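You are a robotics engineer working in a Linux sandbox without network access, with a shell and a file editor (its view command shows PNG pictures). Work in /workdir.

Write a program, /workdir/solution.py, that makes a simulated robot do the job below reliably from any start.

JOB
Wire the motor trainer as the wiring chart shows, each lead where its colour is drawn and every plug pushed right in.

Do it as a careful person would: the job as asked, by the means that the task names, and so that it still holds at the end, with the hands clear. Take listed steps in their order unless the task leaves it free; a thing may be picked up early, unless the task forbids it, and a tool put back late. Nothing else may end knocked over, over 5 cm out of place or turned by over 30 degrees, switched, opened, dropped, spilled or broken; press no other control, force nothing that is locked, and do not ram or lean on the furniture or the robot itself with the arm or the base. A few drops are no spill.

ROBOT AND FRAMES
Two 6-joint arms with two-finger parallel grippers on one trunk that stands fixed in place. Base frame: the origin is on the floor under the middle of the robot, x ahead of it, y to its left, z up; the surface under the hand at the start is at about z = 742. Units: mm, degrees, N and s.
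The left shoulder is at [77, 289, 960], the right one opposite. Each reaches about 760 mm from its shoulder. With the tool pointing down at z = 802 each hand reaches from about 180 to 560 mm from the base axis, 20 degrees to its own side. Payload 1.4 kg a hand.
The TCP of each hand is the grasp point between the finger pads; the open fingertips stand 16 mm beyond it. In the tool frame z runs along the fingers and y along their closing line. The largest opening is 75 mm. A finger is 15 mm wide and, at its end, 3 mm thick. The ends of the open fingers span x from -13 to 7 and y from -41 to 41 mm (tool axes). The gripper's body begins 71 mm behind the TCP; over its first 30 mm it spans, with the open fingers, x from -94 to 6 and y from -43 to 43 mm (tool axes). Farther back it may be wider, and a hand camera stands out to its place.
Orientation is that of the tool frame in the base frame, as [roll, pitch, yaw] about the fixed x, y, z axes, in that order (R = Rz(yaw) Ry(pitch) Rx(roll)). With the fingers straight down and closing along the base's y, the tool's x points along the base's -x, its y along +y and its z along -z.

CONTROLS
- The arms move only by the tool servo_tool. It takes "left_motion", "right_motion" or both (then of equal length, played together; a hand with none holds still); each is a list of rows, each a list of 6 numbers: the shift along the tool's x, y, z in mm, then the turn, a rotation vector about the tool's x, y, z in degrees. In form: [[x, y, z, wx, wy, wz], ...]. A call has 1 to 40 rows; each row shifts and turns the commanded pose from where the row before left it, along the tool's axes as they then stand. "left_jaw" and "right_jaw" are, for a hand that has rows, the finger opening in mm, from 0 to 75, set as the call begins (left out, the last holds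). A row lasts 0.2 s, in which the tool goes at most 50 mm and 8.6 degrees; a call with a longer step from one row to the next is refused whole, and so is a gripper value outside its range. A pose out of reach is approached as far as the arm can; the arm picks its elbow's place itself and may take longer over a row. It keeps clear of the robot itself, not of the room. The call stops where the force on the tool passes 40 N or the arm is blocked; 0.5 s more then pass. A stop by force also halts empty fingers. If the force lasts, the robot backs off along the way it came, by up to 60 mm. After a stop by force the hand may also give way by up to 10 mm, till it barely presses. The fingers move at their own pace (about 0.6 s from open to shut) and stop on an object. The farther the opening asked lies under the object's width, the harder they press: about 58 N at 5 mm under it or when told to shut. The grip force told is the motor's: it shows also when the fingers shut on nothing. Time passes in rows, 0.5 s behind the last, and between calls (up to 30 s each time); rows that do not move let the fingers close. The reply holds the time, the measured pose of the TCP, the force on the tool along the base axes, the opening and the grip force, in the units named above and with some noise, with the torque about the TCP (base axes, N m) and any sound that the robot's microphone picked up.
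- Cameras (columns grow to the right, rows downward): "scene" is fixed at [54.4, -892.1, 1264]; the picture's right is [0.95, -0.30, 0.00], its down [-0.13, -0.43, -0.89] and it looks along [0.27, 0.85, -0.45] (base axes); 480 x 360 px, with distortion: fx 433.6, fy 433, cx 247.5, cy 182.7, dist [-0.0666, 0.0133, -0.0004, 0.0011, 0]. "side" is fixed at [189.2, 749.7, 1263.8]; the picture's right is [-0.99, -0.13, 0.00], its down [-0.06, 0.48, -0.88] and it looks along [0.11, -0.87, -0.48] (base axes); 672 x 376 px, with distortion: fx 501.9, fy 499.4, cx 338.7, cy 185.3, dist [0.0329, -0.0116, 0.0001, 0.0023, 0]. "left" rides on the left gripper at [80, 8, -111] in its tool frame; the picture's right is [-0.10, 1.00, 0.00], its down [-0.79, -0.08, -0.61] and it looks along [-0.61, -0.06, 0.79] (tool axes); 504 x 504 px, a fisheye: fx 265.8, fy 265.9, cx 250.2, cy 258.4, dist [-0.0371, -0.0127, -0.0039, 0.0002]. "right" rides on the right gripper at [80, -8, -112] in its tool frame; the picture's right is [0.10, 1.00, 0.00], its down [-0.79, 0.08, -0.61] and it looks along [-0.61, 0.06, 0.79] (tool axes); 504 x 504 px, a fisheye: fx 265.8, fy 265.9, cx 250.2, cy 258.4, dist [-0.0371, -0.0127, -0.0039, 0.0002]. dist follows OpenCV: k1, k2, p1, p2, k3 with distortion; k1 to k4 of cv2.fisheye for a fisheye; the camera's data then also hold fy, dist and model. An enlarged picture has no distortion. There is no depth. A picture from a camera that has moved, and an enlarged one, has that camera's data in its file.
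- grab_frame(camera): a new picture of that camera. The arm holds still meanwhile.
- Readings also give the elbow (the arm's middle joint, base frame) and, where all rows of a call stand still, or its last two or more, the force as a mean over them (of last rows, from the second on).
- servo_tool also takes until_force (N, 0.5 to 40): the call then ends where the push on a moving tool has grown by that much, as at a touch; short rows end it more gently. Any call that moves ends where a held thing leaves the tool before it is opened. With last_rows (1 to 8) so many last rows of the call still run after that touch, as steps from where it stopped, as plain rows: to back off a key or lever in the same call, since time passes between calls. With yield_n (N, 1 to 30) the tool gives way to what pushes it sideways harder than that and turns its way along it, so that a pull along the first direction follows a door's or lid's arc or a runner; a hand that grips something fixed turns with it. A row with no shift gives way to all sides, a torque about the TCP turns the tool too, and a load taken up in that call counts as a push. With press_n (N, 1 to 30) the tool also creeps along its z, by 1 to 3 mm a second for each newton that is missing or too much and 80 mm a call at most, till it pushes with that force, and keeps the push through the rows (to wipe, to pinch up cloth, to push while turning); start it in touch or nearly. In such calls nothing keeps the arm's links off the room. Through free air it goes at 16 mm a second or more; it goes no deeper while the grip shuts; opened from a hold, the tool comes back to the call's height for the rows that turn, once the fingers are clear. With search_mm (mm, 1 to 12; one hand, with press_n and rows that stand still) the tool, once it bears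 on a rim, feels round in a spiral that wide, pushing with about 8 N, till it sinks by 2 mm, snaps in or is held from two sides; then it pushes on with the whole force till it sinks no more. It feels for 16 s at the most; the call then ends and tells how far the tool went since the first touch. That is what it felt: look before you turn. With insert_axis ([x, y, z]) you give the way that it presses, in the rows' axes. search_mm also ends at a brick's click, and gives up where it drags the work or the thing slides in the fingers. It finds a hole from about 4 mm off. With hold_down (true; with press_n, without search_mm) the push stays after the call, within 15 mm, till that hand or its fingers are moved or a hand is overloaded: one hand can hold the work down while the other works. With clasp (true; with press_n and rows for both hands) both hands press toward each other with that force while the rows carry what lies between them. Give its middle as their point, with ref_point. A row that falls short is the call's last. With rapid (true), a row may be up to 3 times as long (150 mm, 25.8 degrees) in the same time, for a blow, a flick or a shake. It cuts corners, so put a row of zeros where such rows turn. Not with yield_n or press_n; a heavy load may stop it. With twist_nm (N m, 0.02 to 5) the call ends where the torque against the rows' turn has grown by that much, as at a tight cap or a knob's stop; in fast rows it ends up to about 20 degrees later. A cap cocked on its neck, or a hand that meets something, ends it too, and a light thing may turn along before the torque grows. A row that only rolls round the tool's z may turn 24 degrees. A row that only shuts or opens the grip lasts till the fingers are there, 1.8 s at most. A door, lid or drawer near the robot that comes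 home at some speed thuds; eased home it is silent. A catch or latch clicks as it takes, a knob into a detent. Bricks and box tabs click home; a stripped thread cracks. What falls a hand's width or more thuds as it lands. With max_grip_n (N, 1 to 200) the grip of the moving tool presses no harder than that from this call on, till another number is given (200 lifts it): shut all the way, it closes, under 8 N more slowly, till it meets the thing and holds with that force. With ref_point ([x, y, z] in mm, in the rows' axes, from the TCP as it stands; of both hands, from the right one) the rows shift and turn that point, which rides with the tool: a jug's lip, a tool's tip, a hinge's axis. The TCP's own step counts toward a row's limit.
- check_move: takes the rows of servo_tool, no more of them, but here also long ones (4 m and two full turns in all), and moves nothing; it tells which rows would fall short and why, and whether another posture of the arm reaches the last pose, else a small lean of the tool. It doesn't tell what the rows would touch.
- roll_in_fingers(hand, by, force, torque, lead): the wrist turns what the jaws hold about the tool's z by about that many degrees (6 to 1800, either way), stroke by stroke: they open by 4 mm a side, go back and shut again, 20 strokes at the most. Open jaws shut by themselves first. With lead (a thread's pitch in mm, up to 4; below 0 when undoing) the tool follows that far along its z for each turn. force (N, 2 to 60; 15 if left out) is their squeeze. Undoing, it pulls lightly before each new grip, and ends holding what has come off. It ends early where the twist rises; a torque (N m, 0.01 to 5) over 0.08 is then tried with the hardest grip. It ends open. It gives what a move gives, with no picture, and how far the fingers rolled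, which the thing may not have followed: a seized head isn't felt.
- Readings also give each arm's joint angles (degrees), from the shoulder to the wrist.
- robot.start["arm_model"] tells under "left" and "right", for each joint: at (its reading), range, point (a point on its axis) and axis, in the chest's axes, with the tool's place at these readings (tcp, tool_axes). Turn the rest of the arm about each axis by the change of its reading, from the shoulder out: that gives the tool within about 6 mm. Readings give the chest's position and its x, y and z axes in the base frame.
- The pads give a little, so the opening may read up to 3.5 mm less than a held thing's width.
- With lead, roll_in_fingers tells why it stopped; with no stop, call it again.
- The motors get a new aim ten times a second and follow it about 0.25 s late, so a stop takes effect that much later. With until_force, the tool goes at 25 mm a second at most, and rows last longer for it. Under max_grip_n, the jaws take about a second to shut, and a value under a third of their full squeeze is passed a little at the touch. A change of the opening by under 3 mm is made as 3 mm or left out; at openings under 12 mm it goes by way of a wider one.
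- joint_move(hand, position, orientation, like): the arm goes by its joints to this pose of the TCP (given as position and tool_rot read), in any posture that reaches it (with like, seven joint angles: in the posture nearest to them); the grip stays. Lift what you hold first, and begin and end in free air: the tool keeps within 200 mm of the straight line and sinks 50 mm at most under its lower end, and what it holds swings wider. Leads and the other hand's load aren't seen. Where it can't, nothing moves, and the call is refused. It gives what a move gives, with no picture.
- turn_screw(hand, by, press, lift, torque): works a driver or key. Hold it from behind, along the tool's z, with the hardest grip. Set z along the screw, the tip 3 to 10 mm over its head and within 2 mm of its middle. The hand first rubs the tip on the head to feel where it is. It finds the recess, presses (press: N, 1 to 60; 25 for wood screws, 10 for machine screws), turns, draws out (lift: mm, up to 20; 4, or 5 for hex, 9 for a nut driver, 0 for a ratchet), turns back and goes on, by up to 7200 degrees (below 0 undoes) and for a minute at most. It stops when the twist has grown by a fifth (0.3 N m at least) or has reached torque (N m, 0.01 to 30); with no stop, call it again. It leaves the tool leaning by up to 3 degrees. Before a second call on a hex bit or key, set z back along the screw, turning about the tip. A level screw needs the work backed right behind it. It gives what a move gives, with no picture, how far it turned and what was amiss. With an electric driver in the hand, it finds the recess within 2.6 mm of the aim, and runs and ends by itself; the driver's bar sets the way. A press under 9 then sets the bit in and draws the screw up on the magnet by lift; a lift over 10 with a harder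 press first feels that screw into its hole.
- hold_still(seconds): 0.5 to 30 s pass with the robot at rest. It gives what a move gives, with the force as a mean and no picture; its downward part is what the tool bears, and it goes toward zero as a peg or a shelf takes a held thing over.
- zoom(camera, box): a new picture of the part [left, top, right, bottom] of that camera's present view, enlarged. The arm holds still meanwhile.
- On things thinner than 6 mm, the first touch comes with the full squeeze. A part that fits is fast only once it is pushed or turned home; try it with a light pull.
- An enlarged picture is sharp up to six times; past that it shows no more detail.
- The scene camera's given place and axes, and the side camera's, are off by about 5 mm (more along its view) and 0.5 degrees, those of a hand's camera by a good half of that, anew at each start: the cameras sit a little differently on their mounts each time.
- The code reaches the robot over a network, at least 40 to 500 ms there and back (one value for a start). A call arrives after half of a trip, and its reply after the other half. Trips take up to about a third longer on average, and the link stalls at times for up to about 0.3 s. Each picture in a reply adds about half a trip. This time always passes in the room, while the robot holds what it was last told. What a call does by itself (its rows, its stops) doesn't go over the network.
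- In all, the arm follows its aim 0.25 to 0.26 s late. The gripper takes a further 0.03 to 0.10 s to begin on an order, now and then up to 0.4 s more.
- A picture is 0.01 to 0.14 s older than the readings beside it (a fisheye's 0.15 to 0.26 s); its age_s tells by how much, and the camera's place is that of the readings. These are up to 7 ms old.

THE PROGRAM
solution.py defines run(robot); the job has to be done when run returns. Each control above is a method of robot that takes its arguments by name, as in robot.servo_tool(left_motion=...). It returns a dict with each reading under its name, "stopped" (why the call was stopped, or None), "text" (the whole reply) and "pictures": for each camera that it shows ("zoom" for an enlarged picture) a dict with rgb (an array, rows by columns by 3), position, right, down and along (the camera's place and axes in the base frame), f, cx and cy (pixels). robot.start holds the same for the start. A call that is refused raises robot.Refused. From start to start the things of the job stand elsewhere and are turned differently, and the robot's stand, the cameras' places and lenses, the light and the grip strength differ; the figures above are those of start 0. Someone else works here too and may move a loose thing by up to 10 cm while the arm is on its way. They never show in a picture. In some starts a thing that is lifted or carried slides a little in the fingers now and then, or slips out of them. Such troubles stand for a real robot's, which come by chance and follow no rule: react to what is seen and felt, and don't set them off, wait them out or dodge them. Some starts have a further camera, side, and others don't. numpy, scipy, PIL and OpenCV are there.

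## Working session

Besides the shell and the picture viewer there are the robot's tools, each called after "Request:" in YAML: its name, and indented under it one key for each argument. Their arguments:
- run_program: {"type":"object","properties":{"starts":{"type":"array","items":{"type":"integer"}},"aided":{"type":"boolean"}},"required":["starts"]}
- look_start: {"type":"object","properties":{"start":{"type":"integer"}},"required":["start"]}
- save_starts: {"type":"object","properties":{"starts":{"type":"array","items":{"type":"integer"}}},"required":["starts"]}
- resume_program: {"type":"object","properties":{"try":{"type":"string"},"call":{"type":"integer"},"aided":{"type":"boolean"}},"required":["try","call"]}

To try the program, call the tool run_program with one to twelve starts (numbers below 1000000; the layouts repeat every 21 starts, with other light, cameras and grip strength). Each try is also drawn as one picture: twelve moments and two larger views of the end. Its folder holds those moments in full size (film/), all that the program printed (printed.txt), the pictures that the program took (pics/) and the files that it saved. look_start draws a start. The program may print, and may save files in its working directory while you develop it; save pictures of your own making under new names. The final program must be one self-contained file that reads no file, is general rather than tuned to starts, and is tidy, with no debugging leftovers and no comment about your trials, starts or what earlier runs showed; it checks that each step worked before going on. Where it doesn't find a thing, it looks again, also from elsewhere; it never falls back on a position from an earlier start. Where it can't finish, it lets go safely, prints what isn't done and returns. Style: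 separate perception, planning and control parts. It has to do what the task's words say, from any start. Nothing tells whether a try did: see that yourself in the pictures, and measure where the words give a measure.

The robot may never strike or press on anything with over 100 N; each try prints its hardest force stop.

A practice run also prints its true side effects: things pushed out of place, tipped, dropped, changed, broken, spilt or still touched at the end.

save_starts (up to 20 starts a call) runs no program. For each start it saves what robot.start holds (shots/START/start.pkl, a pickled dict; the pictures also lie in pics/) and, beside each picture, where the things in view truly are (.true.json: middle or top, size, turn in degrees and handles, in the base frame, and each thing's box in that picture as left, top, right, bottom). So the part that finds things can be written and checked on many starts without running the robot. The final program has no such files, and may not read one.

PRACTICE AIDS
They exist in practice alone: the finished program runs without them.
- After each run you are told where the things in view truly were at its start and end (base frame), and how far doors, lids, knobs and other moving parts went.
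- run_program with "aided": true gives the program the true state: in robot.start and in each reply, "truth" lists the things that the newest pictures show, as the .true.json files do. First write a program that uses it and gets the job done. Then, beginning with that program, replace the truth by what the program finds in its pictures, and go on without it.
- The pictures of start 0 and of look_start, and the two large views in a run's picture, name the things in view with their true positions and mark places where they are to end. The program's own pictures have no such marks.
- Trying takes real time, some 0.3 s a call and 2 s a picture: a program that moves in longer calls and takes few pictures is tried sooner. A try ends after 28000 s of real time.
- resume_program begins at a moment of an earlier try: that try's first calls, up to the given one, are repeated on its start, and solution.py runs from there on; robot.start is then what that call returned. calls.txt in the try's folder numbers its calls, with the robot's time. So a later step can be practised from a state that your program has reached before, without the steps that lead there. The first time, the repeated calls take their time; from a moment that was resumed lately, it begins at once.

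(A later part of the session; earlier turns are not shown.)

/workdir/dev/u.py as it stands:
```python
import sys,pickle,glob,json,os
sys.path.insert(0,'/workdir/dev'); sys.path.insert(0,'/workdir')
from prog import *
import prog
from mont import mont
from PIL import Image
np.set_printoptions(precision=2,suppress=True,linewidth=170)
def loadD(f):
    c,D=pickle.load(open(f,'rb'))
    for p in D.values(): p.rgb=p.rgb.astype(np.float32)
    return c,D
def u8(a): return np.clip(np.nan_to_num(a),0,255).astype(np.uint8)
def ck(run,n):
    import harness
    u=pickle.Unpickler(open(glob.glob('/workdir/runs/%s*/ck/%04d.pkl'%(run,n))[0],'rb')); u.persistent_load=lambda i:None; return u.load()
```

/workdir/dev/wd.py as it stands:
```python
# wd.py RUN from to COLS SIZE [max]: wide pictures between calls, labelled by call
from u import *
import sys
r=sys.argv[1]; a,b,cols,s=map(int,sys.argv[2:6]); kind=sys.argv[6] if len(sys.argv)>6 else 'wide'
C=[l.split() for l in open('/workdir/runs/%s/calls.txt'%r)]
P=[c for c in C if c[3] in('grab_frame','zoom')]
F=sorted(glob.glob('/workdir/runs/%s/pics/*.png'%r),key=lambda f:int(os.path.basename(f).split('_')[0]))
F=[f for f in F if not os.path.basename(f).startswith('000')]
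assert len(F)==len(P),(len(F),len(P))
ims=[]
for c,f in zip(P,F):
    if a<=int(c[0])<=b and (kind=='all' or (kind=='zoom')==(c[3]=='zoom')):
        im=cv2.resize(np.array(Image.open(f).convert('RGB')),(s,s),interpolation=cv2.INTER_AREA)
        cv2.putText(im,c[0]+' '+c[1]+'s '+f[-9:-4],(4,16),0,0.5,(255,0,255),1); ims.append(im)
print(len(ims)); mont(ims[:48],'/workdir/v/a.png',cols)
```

```bash
cd /workdir; ./lg 054_start192 340 641 | grep -v -E 'pitches|held -?[0-9]|desc|grey|tip \[' | cut -c1-200
```

```text
 342 rise 8 yellow 0.29 0.92 1.0
 342 SEATED yellow 8 snap True rise 0.29 True []
 350 lag 0.23 976.76 977.0
 350 == plug green t=519 {0: 'red', 4: 'red', 1: 'black', 6: 'black', 2: 'yellow', 8: 'yellow'}
 353 mount [4.4 0.2 -7.1] [-0. 0.2 0. -0.2]
 353 scan blue [(1.23, ([442., -222.]), 98), (1.22, ([404., -239.]), 90)]
 353 scan orange []
 353 scan green [(1.23, ([365., -246.]), 120), (1.21, ([321., -250.]), 112)]
 355 fits green [(([363., -245., 749.]), 118, 1, 0.85), (([321., -251., 749.]), 115, 2, 0.82)]
 355 grasp right [320.9 -250.5 748.8] jaw 30.87 swing -57.94 cost 2.69 facing -252.95
 358 hover [-1.1 -1.9 -1.2 -0.3 -0.9 0. ] 0.93 0.97
 362 down [-0.6 -0. -1. ] [-0.7 0.1 2.9]
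 364 shut [-0.9 0.2 -1. ] 11.2 48.3
 365 == picked green t=546 {0: 'red', 4: 'red', 1: 'black', 6: 'black', 2: 'yellow', 8: 'yellow'}
 365 PIVOT -57.94 to 20 [180.1 -70. 41. ]
 368 loose 11.8 7.8
 369 push 1.5 lag 3.7 [3.6 0.4 0.4 0.1 0.6 -0.1] [-1.3 -3. 1. ]
 370 push 2.17 lag 0.92 [0.9 0.4 -0.1 0. 0.3 0. ] [0.5 -1.9 0.5]
 371 push 2.33 lag -3.81 [-3.5 0.8 2.1 -0.4 -0.3 -0.1] [0.4 -0.6 -0.1]
 372 push 1.65 lag -0.67 [0.2 1. 2. -0.4 0.3 0. ] [0.6 0.6 -0.8]
 373 push 1.53 lag 0.67 [0.3 1.2 -0.4 0. 0.8 0.1] [-0.3 -1. 1.9]
 378 holds 11.51 for 18.92 facing 141.33 [-4.3 -0.4 -5.5] sure 1.0
 378 == present green 9 t=568 {0: 'red', 4: 'red', 1: 'black', 6: 'black', 2: 'yellow', 8: 'yellow'}
 380 line 0 [-0.2 0.9 1.4 -0. 0.1 0.1]
 387 lean [0. 0. -1.]
 395 rise 9 green 0.14 0.66 0.97
 395 SEATED green 9 snap True rise 0.14 True []
 403 lag 4.7 972.22 977.0
 403 == plug green t=597 {0: 'red', 4: 'red', 1: 'black', 6: 'black', 2: 'yellow', 8: 'yellow', 9: 'green'}
 405 mount [4.4 0.2 -7.1] [-0. 0.2 0. -0.2]
 405 scan blue [(1.23, ([445., -221.]), 82), (1.01, ([402., -195.]), 82)]
 405 scan orange []
 405 scan green [(1.1, ([379., -234.]), -135)]
 406 fits green [(([381., -233., 749.]), -138, -3, 0.71)]
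 408 mount [4.6 0.3 -7.2] [-0. 0. 0. -0.]
 408 scan blue [(1.23, ([445., -218.]), 82), (1.04, ([400., -193.]), 82)]
 408 scan orange [(1.21, ([516., -219.]), 75), (1.19, ([558., -226.]), 75)]
 408 scan green [(0.99, ([379., -232.]), -135)]
 409 fits green [(([379., -233., 756.]), -139, 29, 0.83)]
 409 grasp right [379.4 -233.1 755.7] jaw 28.0 swing 85.09 cost 2.56 facing 41.41
 412 hover [2.9 1. 0.1 -1.7 -2.5 0. ] 0.69 1.0
 416 down [0.3 -0.3 -2.5] [0. 0.3 0.9]
 418 shut [-1.3 -0. -3.9] 10.9 50.2
 419 == picked green t=624 {0: 'red', 4: 'red', 1: 'black', 6: 'black', 2: 'yellow', 8: 'yellow', 9: 'green'}
 419 PIVOT 85.09 to 16 [176.8 -33.2 42.4]
 422 loose 11.8 5.8
 423 push 1.5 lag -4.64 [5.1 -10.7 -0.2 2.2 1.1 -1.4] [-0.1 -0.7 -0.4]
 424 push 0.66 lag -1.98 [2.5 -3.7 1.3 1.1 -0.2 -0.2] [1.6 0.8 -0.2]
 425 push 0.31 lag 0.55 [-0.3 -1.8 1.8 0.8 -0.9 0. ] [1.1 0.4 -0.6]
 426 push 0.41 lag 1.73 [-1.4 -0.5 -0.7 0.3 -1.1 0.2] [-1.2 -0.4 0.6]
 433 lag 3.44 888.49 892.0
 434 SETBACK the plug isn't between the fingers
 442 lag 3.85 973.08 977.0
 442 == plug green t=668 {0: 'red', 4: 'red', 1: 'black', 6: 'black', 2: 'yellow', 8: 'yellow', 9: 'green'}
 444 mount [4.6 0.3 -7.2] [-0. 0. 0. -0.]
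 444 scan blue []
 444 scan orange [(1.21, ([517., -220.]), 75), (0.92, ([556., -237.]), -90)]
 444 scan green []
 444 fits green []
 446 scan blue []
 446 scan orange []
 446 scan green []
 446 fits green []
 448 scan blue []
 448 scan orange [(1.19, ([559., -226.]), 75), (1.16, ([517., -218.]), 75)]
 448 scan green []
 448 fits green []
 450 scan blue []
 450 scan orange []
 450 scan green []
 450 fits green []
 452 scan blue [(0.76, ([666., -91.]), -150)]
 452 scan orange [(1.18, ([515., -221.]), 82), (1.17, ([557., -227.]), 82), (0.68, ([665., -167.]), -150)]
 452 scan green []
 452 fits green []
 454 scan blue []
 454 scan orange []
 454 scan green []
 454 fits green []
 456 scan blue []
 456 scan orange []
 456 scan green []
 456 fits green []
 458 scan green []
 458 fits green []
 461 scan green [(1.06, ([329., 59.]), -150), (0.85, ([417., 0.]), -45), (0.74, ([453., -103.]), -90), (0.61, ([443., -43.]), 105)]
 464 fits green [(([328., 61., 802.]), -148, 14, 0.37), (([418., -4., 798.]), 129, 1, 0.39), (([456., -102., 798.]), -98, 1, 0.21)]
 466 scan blue []
 466 scan orange []
 466 scan green []
 466 fits green []
 468 scan blue []
 468 scan orange []
 468 scan green []
 468 fits green []
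 470 scan blue []
 470 scan orange []
 470 scan green []
 470 fits green []
 472 scan blue []
 472 scan orange []
 472 scan green []
 472 fits green []
 474 scan blue []
 474 scan orange []
 474 scan green []
 474 fits green []
 474 SETBACK no loose green plug is in sight
 480 REVIEW {3: []}
 480 == draw green t=745 {0: 'red', 4: 'red', 1: 'black', 6: 'black', 2: 'yellow', 8: 'yellow', 9: 'green'}
 493 HEARD pop
 494 TOW [260. -30. 330.] [368.4 -280.3 1122. ]
 501 holds 14.39 for 16.0 facing 141.41 [-1.3 -0.4 -6.4] sure 0.64
 504 holds 15.35 for 16.0 facing 11.42 [-1.1 -0.4 -6.3] sure 0.77
 504 == present green 9 t=817 {0: 'red', 4: 'red', 1: 'black', 6: 'black', 2: 'yellow', 8: 'yellow'}
 506 line 0 [0.7 1.3 -0.5 -0.2 -0.2 -0.1]
 513 lean [0. 0. -1.]
 521 rise 9 green 0.31 0.93 0.98
 521 SEATED green 9 snap True rise 0.31 True []
 529 lag 2.49 974.36 977.0
 529 == plug green t=847 {0: 'red', 4: 'red', 1: 'black', 6: 'black', 2: 'yellow', 8: 'yellow', 9: 'green'}
 531 scan blue []
 531 scan orange [(0.7, ([514., -214.]), 82)]
 531 scan green [(1.12, ([390., -177.]), 15)]
 532 fits green [(([389., -176., 754.]), 14, 5, 0.86)]
 532 SETBACK the green plug can't be reached
 532 == draw green t=850 {0: 'red', 4: 'red', 1: 'black', 6: 'black', 2: 'yellow', 8: 'yellow', 9: 'green'}
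 544 HEARD pop
 545 TOW [260. -30. 330.] [368.6 -280.1 1122. ]
 552 holds 16.14 for 16.0 facing 141.41 [-0.4 -0.4 -6.7] sure 1.0
 552 == present green 9 t=921 {0: 'red', 4: 'red', 1: 'black', 6: 'black', 2: 'yellow', 8: 'yellow'}
 554 line 0 [-0.7 0.8 1.3 -0.1 0.1 -0.1]
 561 lean [0. 0. -1.]
 569 rise 9 green 0.16 0.74 0.99
 569 SEATED green 9 snap True rise 0.16 True []
 577 lag 4.31 972.61 977.0
 577 == plug green t=950 {0: 'red', 4: 'red', 1: 'black', 6: 'black', 2: 'yellow', 8: 'yellow', 9: 'green'}
 579 scan blue []
 579 scan orange []
 579 scan green [(1.15, ([359., -199.]), -53)]
 580 fits green [(([355., -203., 757.]), -37, 23, 0.88)]
 580 grasp right [355.4 -202.6 757. ] jaw 28.0 swing -49.05 cost 1.12 facing -37.28
 583 hover [1.3 1.4 -1.1 3. -2.3 0. ] 0.73 1.0
 587 down [6.2 0.9 -0.6] [-0.3 -1.3 4.9]
 589 shut [0.5 -0.9 -5.7] 11.2 50.2
 590 == picked green t=972 {0: 'red', 4: 'red', 1: 'black', 6: 'black', 2: 'yellow', 8: 'yellow', 9: 'green'}
 590 PIVOT -49.05 to 16 [179.4 -60. 41.5]
 593 loose 11.8 6.8
 594 push 1.5 lag 6.08 [5.8 -0.2 0.2 -0.2 1.3 -0. ] [-0.9 -3.2 -0.3]
 595 push 2.59 lag 2.63 [2.6 -0.3 -1.1 -0.2 0.8 -0.1] [-1.1 -2.3 0.7]
 596 push 3.07 lag -4.95 [-4.8 -0.7 0.8 -0.2 -0.4 -0. ] [1.2 -0.2 0. ]
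 597 push 2.18 lag -1.47 [-0.7 -0.3 2.3 -0.3 0.5 -0. ] [2. -0.2 -0.9]
 598 push 1.91 lag 1.41 [1.7 0.4 0.1 -0.1 1.1 0.3] [0.5 -1.5 -0.4]
 603 holds 2.44 for 13.75 facing 150.38 [-3.9 0.5 -3.4] sure 1.0
 603 PIVOT 2.44 to 16 [178.1 -60. 37.3]
 606 loose 11.8 5.8
 607 push 1.5 lag 1.48 [2.6 2.2 0.9 -0.4 0.6 0.7] [-0.2 -2.3 -0.6]
 608 push 1.77 lag 0.57 [1.6 2.1 1.2 -0.3 0.7 0.7] [0.6 -3. -0.2]
 609 push 1.87 lag 0.66 [1.6 2.1 1. -0.3 0.6 0.5] [-0.4 -1.7 -1.1]
 610 push 1.99 lag 0.46 [1.4 2. 1.1 -0.4 0.6 0.5] [-1.1 -2.6 -1.2]
 615 holds 7.5 for 15.26 facing 150.38 [-4.5 0.1 -3.6] sure 1.0
 615 == present green 3 t=1030 {0: 'red', 4: 'red', 1: 'black', 6: 'black', 2: 'yellow', 8: 'yellow', 9: 'green'}
 617 line 0 [0.1 1.3 1.6 -0.1 0.1 0.1]
 624 lean [0. 0. -1.]
 633 rise 3 green -0.37 0.88 0.97
 633 SEATED green 3 snap True rise -0.37 True []
 641 lag 3.81 973.01 977.0
 641 == plug blue t=1065 {0: 'red', 4: 'red', 1: 'black', 6: 'black', 2: 'yellow', 8: 'yellow', 9: 'green', 3: 'green'}
```

```bash
cd /workdir/dev; python3 wd.py 054_start192 404 480 5 320 all; ../lg 054_start192 426 443 | cut -c1-200; sed -n '426,444p' ../runs/054_start192/calls.txt | cut -c1-200
```

```text
26
 426 push 0.41 lag 1.73 [-1.4 -0.5 -0.7 0.3 -1.1 0.2] [-1.2 -0.4 0.6]
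 433 lag 3.44 888.49 892.0
 434 SETBACK the plug isn't between the fingers
 442 lag 3.85 973.08 977.0
 442 == plug green t=668 {0: 'red', 4: 'red', 1: 'black', 6: 'black', 2: 'yellow', 8: 'yellow', 9: 'green'}
426 645.6 s servo_tool
427 646.8 s servo_tool
428 647.9 s servo_tool
429 648.7 s servo_tool
430 649.5 s servo_tool
431 650.3 s servo_tool
432 651.0 s servo_tool
433 651.8 s servo_tool
434 660.0 s servo_tool
435 661.0 s servo_tool
436 662.4 s servo_tool
437 663.8 s servo_tool
438 664.8 s servo_tool
439 665.8 s servo_tool
440 666.8 s servo_tool
441 667.6 s servo_tool
442 668.3 s servo_tool
443 673.4 s servo_tool
444 673.5 s grab_frame
```

View /workdir/v/a.png

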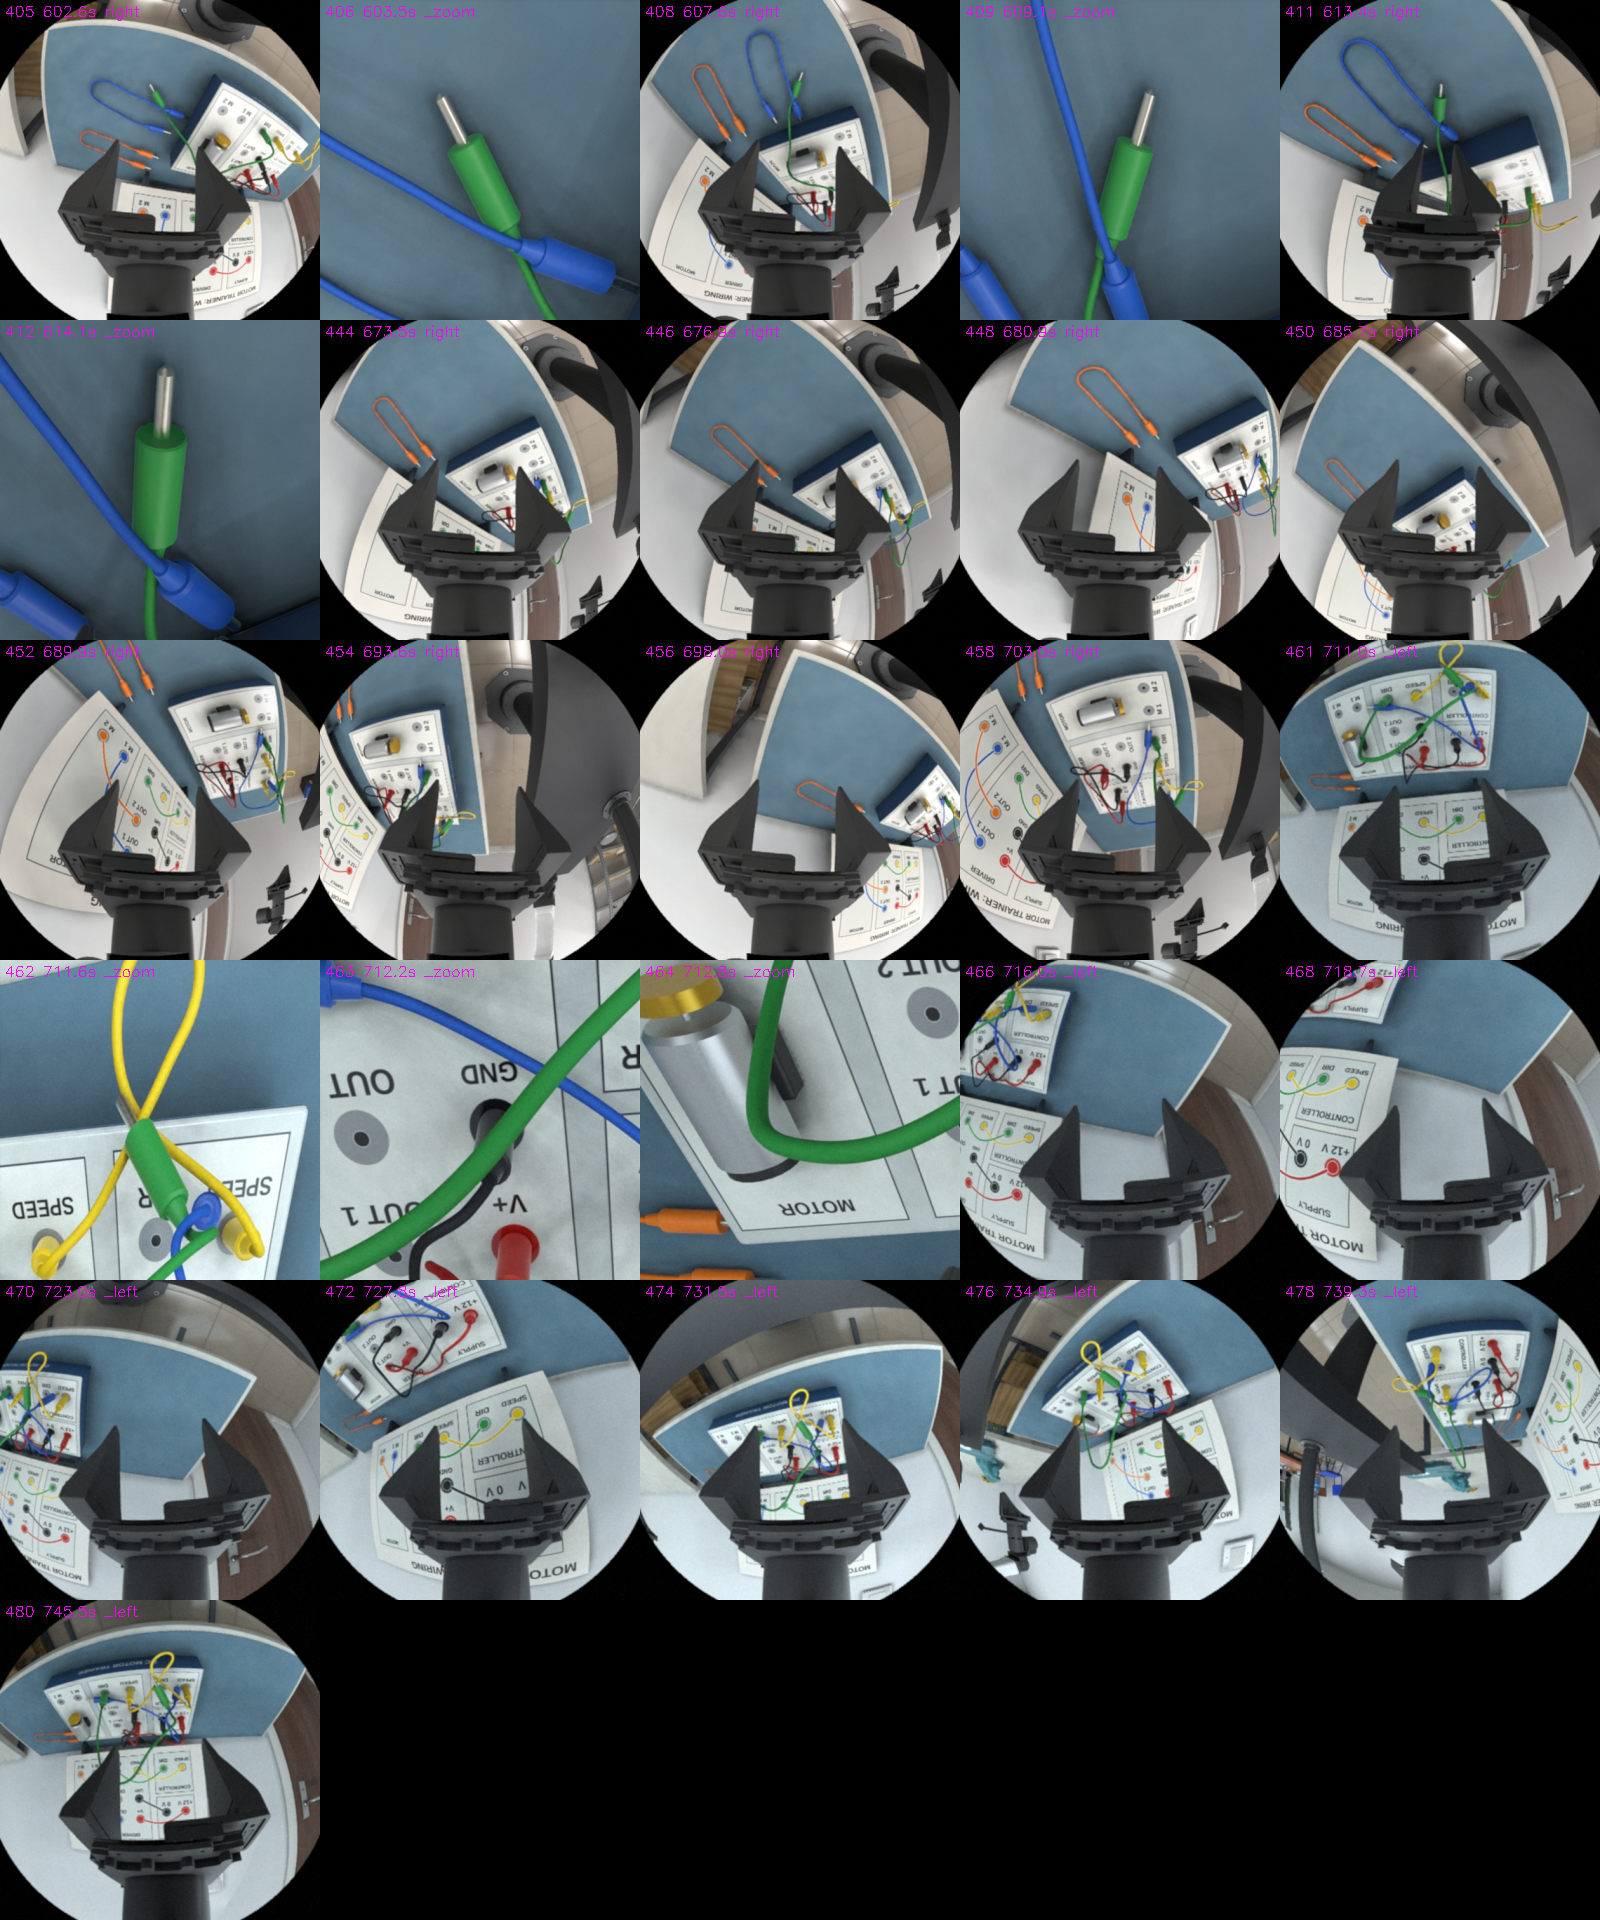

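```bash
cd /workdir; ./lg 054_start204 405 840 | grep -v -E 'pitches|held -?[0-9]|desc|grey|tip \[|scan|mount' | cut -c1-170
```

```text
 409 lag 2.4 974.58 977.0
 409 == plug green t=655 {0: 'red', 4: 'red', 1: 'black', 6: 'black', 2: 'yellow', 8: 'yellow', 9: 'green'}
 412 fits green [(([250., -200., 752.]), -154, 16, 0.92)]
 412 grasp right [249.8 -200. 752. ] jaw 35.33 swing 76.78 cost 6.39 facing 48.91
 415 hover [-0.4 -1.3 -0.6 0.7 1.6 0. ] 0.95 1.0
 419 down [0.2 0.3 -1.8] [1.3 0.1 0. ]
 421 shut [-1.6 0.3 -4.1] 11.2 49.5
 422 == picked green t=680 {0: 'red', 4: 'red', 1: 'black', 6: 'black', 2: 'yellow', 8: 'yellow', 9: 'green'}
 422 PIVOT 76.78 to 16 [174.7 -66.8 42.4]
 425 loose 12.0 6.0
 426 push 1.5 lag 4.31 [-3.4 -5.9 2.7 1.1 -0.4 -0.5] [0.4 -2.5 0.5]
 427 push 2.28 lag 2.21 [-1.5 -5.9 1.9 0.9 -0.3 -0.7] [0.2 -1.7 0.5]
 428 push 2.67 lag 1.09 [-0.8 -6.4 1.2 1.5 -0.4 -0.6] [0.5 -0.8 -0.7]
 429 push 2.87 lag 1.53 [-1.4 -6.8 1.1 1.6 -0.7 -0.4] [1.9 -1.7 0.3]
 430 push 3.15 lag 0.16 [-0. -7.5 -0.3 1.6 -0.3 -0.2] [0.1 -1.5 1.3]
 435 holds 27.35 for 16.26 facing 141.17 [1.1 -0.2 -0.3] sure 0.98
 435 == present green 3 t=708 {0: 'red', 4: 'red', 1: 'black', 6: 'black', 2: 'yellow', 8: 'yellow', 9: 'green'}
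 437 line 0 [0.9 -0.9 0.4 0.1 0.2 -0. ]
 444 lean [0. 0. -1.]
 450 UNPLUG
 457 holds 26.53 for 27.35 facing 1.18 [1.3 0. -0.1] sure 1.0
 457 == present green 3 t=762 {0: 'red', 4: 'red', 1: 'black', 6: 'black', 2: 'yellow', 8: 'yellow', 9: 'green'}
 459 line 0 [1.3 0.5 -0.3 0.1 -0.1 0. ]
 469 MISSED [1.2 1.2 2. ]
 473 line 0 [0.5 -0.7 1. 0.2 0. 0.2]
 480 lean [0. 0. -1.]
 484 TEXT right hand out of reach, approached as far as the arm can: row 8 (row 8: the arm would meet the robot's body; short by 15.0 mm and 4.0 degrees)
 484 STOP right None [0.1 -0.8 20.5]
 485 UNPLUG
 496 holds 7.75 for 26.53 facing -28.82 [4.5 0.3 -0.3] sure 0.78
 499 holds 4.92 for 26.53 facing 31.2 [0.3 0.3 5.9] sure 0.62
 502 holds 5.2 for 26.53 facing 111.2 [0.8 -0. 5.2] sure 0.53
 502 ALOFT
 502 lag 19.06 834.37 918.63
 502 CAUGHT 1 [0. 0. 0. -0. 0. 90.]
 505 lag 30.34 830.07 918.63
 505 CAUGHT 1 [0. 0. 0. 0. 0. -90.]
 508 lag 19.79 830.86 918.63
 508 CAUGHT 3 [-84.1 2.3 26.4 5.6 -11.7 -3.1]
 509 lag 61.93 777.66 918.63
 509 CAUGHT 1 [0. 0. 0. -0. -0. 135.]
 510 lag 22.6 807.76 918.63
 510 CAUGHT 1 [0. 0. 0. -0. -0. -135.]
 512 lag 30.26 808.34 918.63
 512 CAUGHT 1 [0. 0. 0. -0. 0. 45.]
 514 lag 31.59 796.81 918.63
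 514 CAUGHT 1 [0. 0. 0. 0. -0. -45.]
 515 lag 47.81 781.49 918.63
 515 CAUGHT 1 [0. 0. 0. -0. 0. 90.]
 516 lag 25.23 803.53 918.63
 516 SETBACK a lead has caught on the hand
 518 TEXT right hand out of reach, approached as far as the arm can: row 7 (row 7: joint 4 at its end (1 is at the shoulder); short by 11.0 mm and 1.0 degrees)
 518 STOP right None [0.3 -0.6 -0.5]
 520 == plug green t=928 {0: 'red', 4: 'red', 1: 'black', 6: 'black', 2: 'yellow', 8: 'yellow', 9: 'green'}
 523 fits green []
 525 fits green []
 527 MOVED [-22. -47.6 -12.4] 3
 527 fits green []
 529 fits green []
 531 fits green []
 534 fits green [(([247., 13., 749.]), -65, -7, 0.91)]
 534 grasp left [246.7 12.8 748.7] jaw 30.51 swing -55.73 cost 2.96 facing -72.61
 538 hover [-2.3 -0.8 -1.3 1.1 -0.8 0. ] 0.92 0.94
 542 down [0.1 -0.4 -0.2] [0. 1.2 2.3]
 544 shut [-0.1 -0.1 -1.2] 10.9 50.1
 545 == picked green t=976 {0: 'red', 4: 'red', 1: 'black', 6: 'black', 2: 'yellow', 8: 'yellow', 9: 'green'}
 545 PIVOT -55.73 to 12 [-178.7 -20. 41.9]
 548 loose 11.7 5.5
 549 push 1.5 lag -2.9 [-3. -0.4 0.6 -0.5 -0.4 0.3] [-1.7 1.9 -0.1]
 550 push 0.98 lag -2.22 [-1.9 0.8 3.8 0.1 0. 0.3] [1.6 -1.1 -1.7]
 551 push 0.58 lag 1.68 [3.2 0.4 4.2 0.4 0.9 -0.2] [1.7 0.4 0.5]
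 552 push 0.88 lag 2.93 [2.9 0.2 -0.5 -0.3 1.6 0. ] [0.1 0.9 0.3]
 557 holds 5.02 for 7.32 facing -64.78 [-3.5 0.1 -9. ] sure 0.97
 557 == present green 3 t=1011 {0: 'red', 4: 'red', 1: 'black', 6: 'black', 2: 'yellow', 8: 'yellow', 9: 'green'}
 559 line 0 [1.5 0.9 0.3 0. -0.2 -0.1]
 566 lean [0. 0. -1.]
 575 rise 3 green 0.38 0.79 0.98
 575 SEATED green 3 snap True rise 0.38 True []
 583 lag 5.15 971.84 977.0
 583 == plug blue t=1045 {0: 'red', 4: 'red', 1: 'black', 6: 'black', 2: 'yellow', 8: 'yellow', 9: 'green', 3: 'green'}
 588 fits blue [(([330., -263., 750.]), 81, 3, 0.9), (([371., -270., 751.]), 80, 4, 0.92)]
 588 grasp right [371.4 -269.5 750.9] jaw 28.0 swing -49.58 cost 1.06 facing 80.19
 591 hover [1. -2. -2.6 -1.6 -3.1 0. ] 0.92 0.97
 595 down [0.1 0.6 -1.5] [-0.3 -0.3 1.8]
 597 shut [-0.5 0.7 -1.8] 10.9 50.1
 598 == picked blue t=1072 {0: 'red', 4: 'red', 1: 'black', 6: 'black', 2: 'yellow', 8: 'yellow', 9: 'green', 3: 'green'}
 598 PIVOT -49.58 to 16 [179.4 -40. 41.5]
 601 loose 11.7 5.7
 602 push 1.5 lag 2.14 [2.4 1.1 -1.7 -0.3 0.1 -0.1] [-1.7 -2.2 0.5]
 603 push 1.89 lag -5.42 [-5.5 -0.2 -1. -0.1 -0.7 -0.2] [1.1 0.5 -0.2]
 604 push 0.91 lag -1.47 [-2.1 0.2 -0.8 -0.3 0.3 -0.2] [0.9 0.2 -0.1]
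 605 push 0.65 lag 1.05 [0.4 0.4 -1. -0.3 0.5 0.2] [1.7 0.3 -1. ]
 610 holds 15.32 for 14.31 facing 136.44 [-2.6 -1.1 -7.5] sure 1.0
 610 == present blue 10 t=1092 {0: 'red', 4: 'red', 1: 'black', 6: 'black', 2: 'yellow', 8: 'yellow', 9: 'green', 3: 'green'}
 612 line 0 [0.9 -0.2 -0.1 -0.2 0.2 -0. ]
 619 lean [0. 0. -1.]
 628 rise 10 blue 0.1 0.91 0.97
 628 SEATED blue 10 snap True rise 0.1 True []
 636 lag 0.69 976.31 977.0
 636 == plug blue t=1124 {0: 'red', 4: 'red', 1: 'black', 6: 'black', 2: 'yellow', 8: 'yellow', 9: 'green', 3: 'green', 10: 'blue'}
 640 fits blue [(([306., -229., 757.]), -24, 23, 0.78), (([231., -56., 756.]), 65, 30, 0.31)]
 643 fits blue [(([305., -227., 756.]), -26, 18, 0.92)]
 643 TURN right -77.0 5.89 to [365.9 -356.1 768.7]
 646 hover [1.4 -0.2 0.9 0.6 -0.8 -0. ] 0.75 0.96
 650 down [0.4 -0. -2.5] [0.3 0.1 0.9]
 652 shut [-0.6 0.9 -3. ] 10.9 50.8
 657 == plug blue t=1178 {0: 'red', 4: 'red', 1: 'black', 6: 'black', 2: 'yellow', 8: 'yellow', 9: 'green', 3: 'green', 10: 'blue'}
 661 fits blue [(([375., -339., 753.]), -54, 17, 0.9)]
 661 grasp right [374.9 -339.3 752.7] jaw 28.0 swing -42.76 cost 1.0 facing -54.24
 664 hover [-0.1 -0.3 -1.6 0.9 -1.8 -0. ] 0.92 0.9
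 668 down [-0.3 0. -1.8] [0.1 0.4 1. ]
 670 shut [-0. -0.9 -2. ] 10.9 49.5
 671 == picked blue t=1203 {0: 'red', 4: 'red', 1: 'black', 6: 'black', 2: 'yellow', 8: 'yellow', 9: 'green', 3: 'green', 10: 'blue'}
 671 PIVOT -42.76 to 20 [180.1 -30. 41. ]
 674 loose 11.7 6.1
 675 push 1.5 lag 0.36 [0.4 0.9 -1.8 0.1 -0.1 -0.1] [-0.8 -2. 0.6]
 676 push 1.57 lag -4.87 [-5. 0.1 -0.6 -0.2 -0.7 -0.3] [0.7 0.9 0.5]
 677 push 0.69 lag -0.39 [-0.8 0.6 -0.4 0.1 0.5 0.3] [0.2 -0.5 0.7]
 678 push 0.62 lag 0.3 [-0.2 0.6 -0.5 -0. 0.5 0.3] [0.7 -0.2 -1.4]
 683 holds 19.24 for 19.52 facing 128.18 [-4.1 -0.3 -10.6] sure 1.0
 683 == present blue 5 t=1227 {0: 'red', 4: 'red', 1: 'black', 6: 'black', 2: 'yellow', 8: 'yellow', 9: 'green', 3: 'green', 10: 'blue'}
 685 line 0 [2.3 -0.9 0.4 0.2 -0. 0.1]
 692 lean [0. 0. -1.]
 699 rise 5 blue 0.18 0.94 0.99
 699 SEATED blue 5 snap True rise 0.18 True []
 706 lag 1.7 975.29 977.0
 706 == plug orange t=1253 {0: 'red', 4: 'red', 1: 'black', 6: 'black', 2: 'yellow', 8: 'yellow', 9: 'green', 3: 'green', 10: 'blue', 5: 'blue'}
 710 fits orange [(([447., -248., 750.]), 68, 2, 0.91), (([486., -264., 751.]), 67, 3, 0.92)]
 710 grasp right [485.8 -264. 750.9] jaw 28.0 swing -44.63 cost 1.12 facing 67.06
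 713 hover [0.9 -0.6 -1.4 -1.1 -2.4 0. ] 0.91 0.93
 717 down [-0.1 0.2 -1.1] [-0.3 0.9 0.7]
 719 shut [0.2 0.6 -1.2] 10.9 50.4
 720 == picked orange t=1276 {0: 'red', 4: 'red', 1: 'black', 6: 'black', 2: 'yellow', 8: 'yellow', 9: 'green', 3: 'green', 10: 'blue', 5: 'blue'}
 720 PIVOT -44.63 to 20 [180.1 -40. 41. ]
 723 loose 11.7 5.6
 724 push 1.5 lag 1.92 [2. 0.2 -2.4 0.3 0.3 0.2] [-1.2 -3.3 0.7]
 725 push 1.85 lag -5.5 [-5.6 0.4 -0.7 0.1 -0.8 -0.3] [-0.5 0.3 0.3]
 726 push 0.86 lag -2.42 [-2.9 0.9 -0.2 -0.1 0. -0. ] [0.6 0.2 0.3]
 727 push 0.42 lag -0.08 [-0.4 1.3 -0. 0.1 0.8 0.3] [0.2 -0.2 0. ]
 732 holds 20.32 for 20.13 facing 101.48 [-3.1 -0.2 -8.2] sure 0.97
 732 == present orange 11 t=1296 {0: 'red', 4: 'red', 1: 'black', 6: 'black', 2: 'yellow', 8: 'yellow', 9: 'green', 3: 'green', 10: 'blue', 5: 'blue'}
 734 line 0 [1.6 -1.1 -1. 0. 0.4 0.1]
 741 lean [0. 0. -1.]
 750 rise 11 orange 0.29 0.92 0.98
 750 SEATED orange 11 snap True rise 0.29 True []
 757 lag 1.47 975.51 977.0
 757 == plug orange t=1328 {0: 'red', 4: 'red', 1: 'black', 6: 'black', 2: 'yellow', 8: 'yellow', 9: 'green', 3: 'green', 10: 'blue', 5: 'blue', 11: 'orange'}
 760 fits orange [(([430., -248., 758.]), 21, 21, 0.89)]
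 760 grasp right [429.7 -248.2 757.7] jaw 41.52 swing -45.1 cost 11.23 facing -23.69
 763 hover [0.5 0.7 0.1 2.7 4.9 -0. ] 0.14 0.12
 766 hover [-0.4 1. 0.7 2.1 2.9 -0. ] 0.13 0.12
 769 hover [-1. 5.5 -3.4 4.4 -0.4 -0. ] 0.3 0.27
 773 down [-1. 0.6 -3.2] [-4.5 -0.4 0.8]
 775 STOP right stopped in row 2 (right hand): the held thing left the tool; the commanded pose is now the measured one [-0.2 -0.5 4. ]
 775 shut [5.7 -4.9 2.9] 0.0 34.8
 777 SETBACK the plug isn't between the fingers
 779 == plug orange t=1361 {0: 'red', 4: 'red', 1: 'black', 6: 'black', 2: 'yellow', 8: 'yellow', 9: 'green', 3: 'green', 10: 'blue', 5: 'blue', 11: 'orange'}
 783 fits orange [(([437., -247., 763.]), -9, 46, 0.36)]
 786 fits orange [(([391., -251., 748.]), 69, 0, 0.19)]
 789 fits orange [(([428., -251., 757.]), 1, 15, 0.86)]
 789 grasp right [428.4 -251.2 757.4] jaw 36.9 swing -42.04 cost 8.49 facing -29.11
 792 hover [2.8 2.8 -0.8 1. -3. 0. ] 0.48 0.42
 795 hover [2.8 2.4 -0.3 2.9 -2. -0. ] 0.38 0.24
 798 hover [2.9 1.3 -0.7 1.2 -2.6 -0. ] 0.5 0.71
 802 down [5.6 0.3 1. ] [0.7 -0.7 1.5]
 804 shut [11. 0.8 2.8] 0.0 24.3
 806 SETBACK the plug isn't between the fingers
 819 lag 2.76 974.23 977.0
 819 == draw orange t=1410 {0: 'red', 4: 'red', 1: 'black', 6: 'black', 2: 'yellow', 8: 'yellow', 9: 'green', 3: 'green', 10: 'blue', 5: 'blue', 11: 'orange'}
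 833 TOW [230. 90. 330.] [375.5 -323.5 1122. ]
 834 HEARD pop, thud, thud, thud
 834 STOP right stopped in row 18 (right hand): the force on the tool changed by as much as was asked; the commanded pose now lies on the row's line, as far along as the 
 835 MOVED [-11.2 -160.8 27.6] 14
 835 SETBACK the plug isn't between the fingers
 837 HEARD thud
 838 == plug orange t=1463 {0: 'red', 4: 'red', 1: 'black', 6: 'black', 2: 'yellow', 8: 'yellow', 9: 'green', 3: 'green', 10: 'blue', 5: 'blue'}
 840 fits orange []
```

View /workdir/runs/054_start204/film.png

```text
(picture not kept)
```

```bash
cd /workdir; ./lg 054_start204 819 838 | cut -c1-200; ./lg 054_start204 480 502 | grep -v -E 'held -?[0-9]' | cut -c1-200; cd dev; python3 wd.py 054_start204 480 845 6 260 all >/dev/null; python3 wd.py 054_start204 490 504 3 400 all; cp ../v/a.png ../v/b.png; python3 wd.py 054_start204 757 845 6 260 all
```

```text
 819 lag 2.76 974.23 977.0
 819 == draw orange t=1410 {0: 'red', 4: 'red', 1: 'black', 6: 'black', 2: 'yellow', 8: 'yellow', 9: 'green', 3: 'green', 10: 'blue', 5: 'blue', 11: 'orange'}
 821 desc 22.0 [1.8 -1.2 13. ]
 822 desc 12.0 [0.8 -0.9 9.5]
 823 desc 5.0 [-0.1 -0.6 6.7]
 824 desc 0.0 [0.9 -0.1 5.1]
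 827 tip [-0.3 -0.3 -16.4] [-0.3 -0.9 -7.2] [-0. -1. -1. 0. -0. -0.] None
 828 tip [-0.1 -0.5 -16.1] [0.5 -0.1 -11.1] [-0. -2. -2. 0. -0. 0.] None
 829 tip [0.4 0.3 -16. ] [3.1 0.9 -12.1] [-0. -2. -2. 0. -0. 0.] None
 830 tip [0.4 -0.2 -15.7] [2.7 0.1 -18.4] [-0. -3. -2. 0. -0. -0.] None
 831 tip [-0.2 1.7 -13.4] [0.7 0.5 -16.2] [-0. -3. -3. -0. -0. -0.] None
 832 tip [0.6 3.3 -6.7] [0.6 0.7 -19. ] [-0. -3. -3. -1. -0. -0.] None
 833 TOW [230. 90. 330.] [375.5 -323.5 1122. ]
 834 HEARD pop, thud, thud, thud
 834 STOP right stopped in row 18 (right hand): the force on the tool changed by as much as was asked; the commanded pose now lies on the row's line, as far along as the tool got [-3.1 0.2 -
 835 MOVED [-11.2 -160.8 27.6] 14
 835 SETBACK the plug isn't between the fingers
 837 HEARD thud
 838 == plug orange t=1463 {0: 'red', 4: 'red', 1: 'black', 6: 'black', 2: 'yellow', 8: 'yellow', 9: 'green', 3: 'green', 10: 'blue', 5: 'blue'}
 480 tip [-1.7 -1.2 -10.5] [-1.5 -0.9 10.2] [-0. 4. 2. 2. -2. 0.] None
 480 lean [0. 0. -1.]
 481 tip [-2.5 -2.6 -12.3] [-2.3 -1.5 17.3] [-0. 6. 3. 3. -3. 0.] None
 482 tip [-2. -2.9 -13.4] [-1.5 -1. 18.4] [-0. 6. 3. 4. -3. 0.] None
 483 tip [-2. -2.9 -13.7] [-0.5 -0.7 18.1] [-0. 6. 3. 4. -3. -0.] None
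 484 TEXT right hand out of reach, approached as far as the arm can: row 8 (row 8: the arm would meet the robot's body; short by 15.0 mm and 4.0 degrees)
 484 STOP right None [0.1 -0.8 20.5]
 484 tip [-6.8 -4.2 -15.7] [0.1 -0.8 20.5] [0. 0. 0. 0. 0. 0.] None
 485 UNPLUG
 486 tip [-6.2 -1.9 -13.6] [0.5 -0.8 15.1] [1. -3. 0. -3. 2. -0.] None
 487 tip [-6.5 -0.6 -12.9] [2.3 0.7 12. ] [1. -4. -0. -4. 3. -0.] None
 488 tip [-7.9 0.1 -12.4] [0.6 -2.2 9.9] [1. -5. 0. -5. 3. -0.] None
 489 tip [-9.7 0.4 -11.6] [1.9 1.6 8.2] [1. -6. 0. -6. 4. 0.] None
 490 tip [-12.2 0.8 -10.6] [1.5 0. 3.3] [1. -8. -0. -6. 3. 0.] None
 491 tip [-15.8 0.9 -9. ] [1.4 -1.5 -1.3] [2. -10. -0. -6. 2. 1.] None
 492 tip [-20.6 0.9 -3.1] [5.5 1. -5.9] [2. -13. 1. -5. 0. 1.] None
 496 holds 7.75 for 26.53 facing -28.82 [4.5 0.3 -0.3] sure 0.78
 499 holds 4.92 for 26.53 facing 31.2 [0.3 0.3 5.9] sure 0.62
 502 holds 5.2 for 26.53 facing 111.2 [0.8 -0. 5.2] sure 0.53
 502 ALOFT
 502 lag 19.06 834.37 918.63
 502 CAUGHT 1 [0. 0. 0. -0. 0. 90.]
6
29
```

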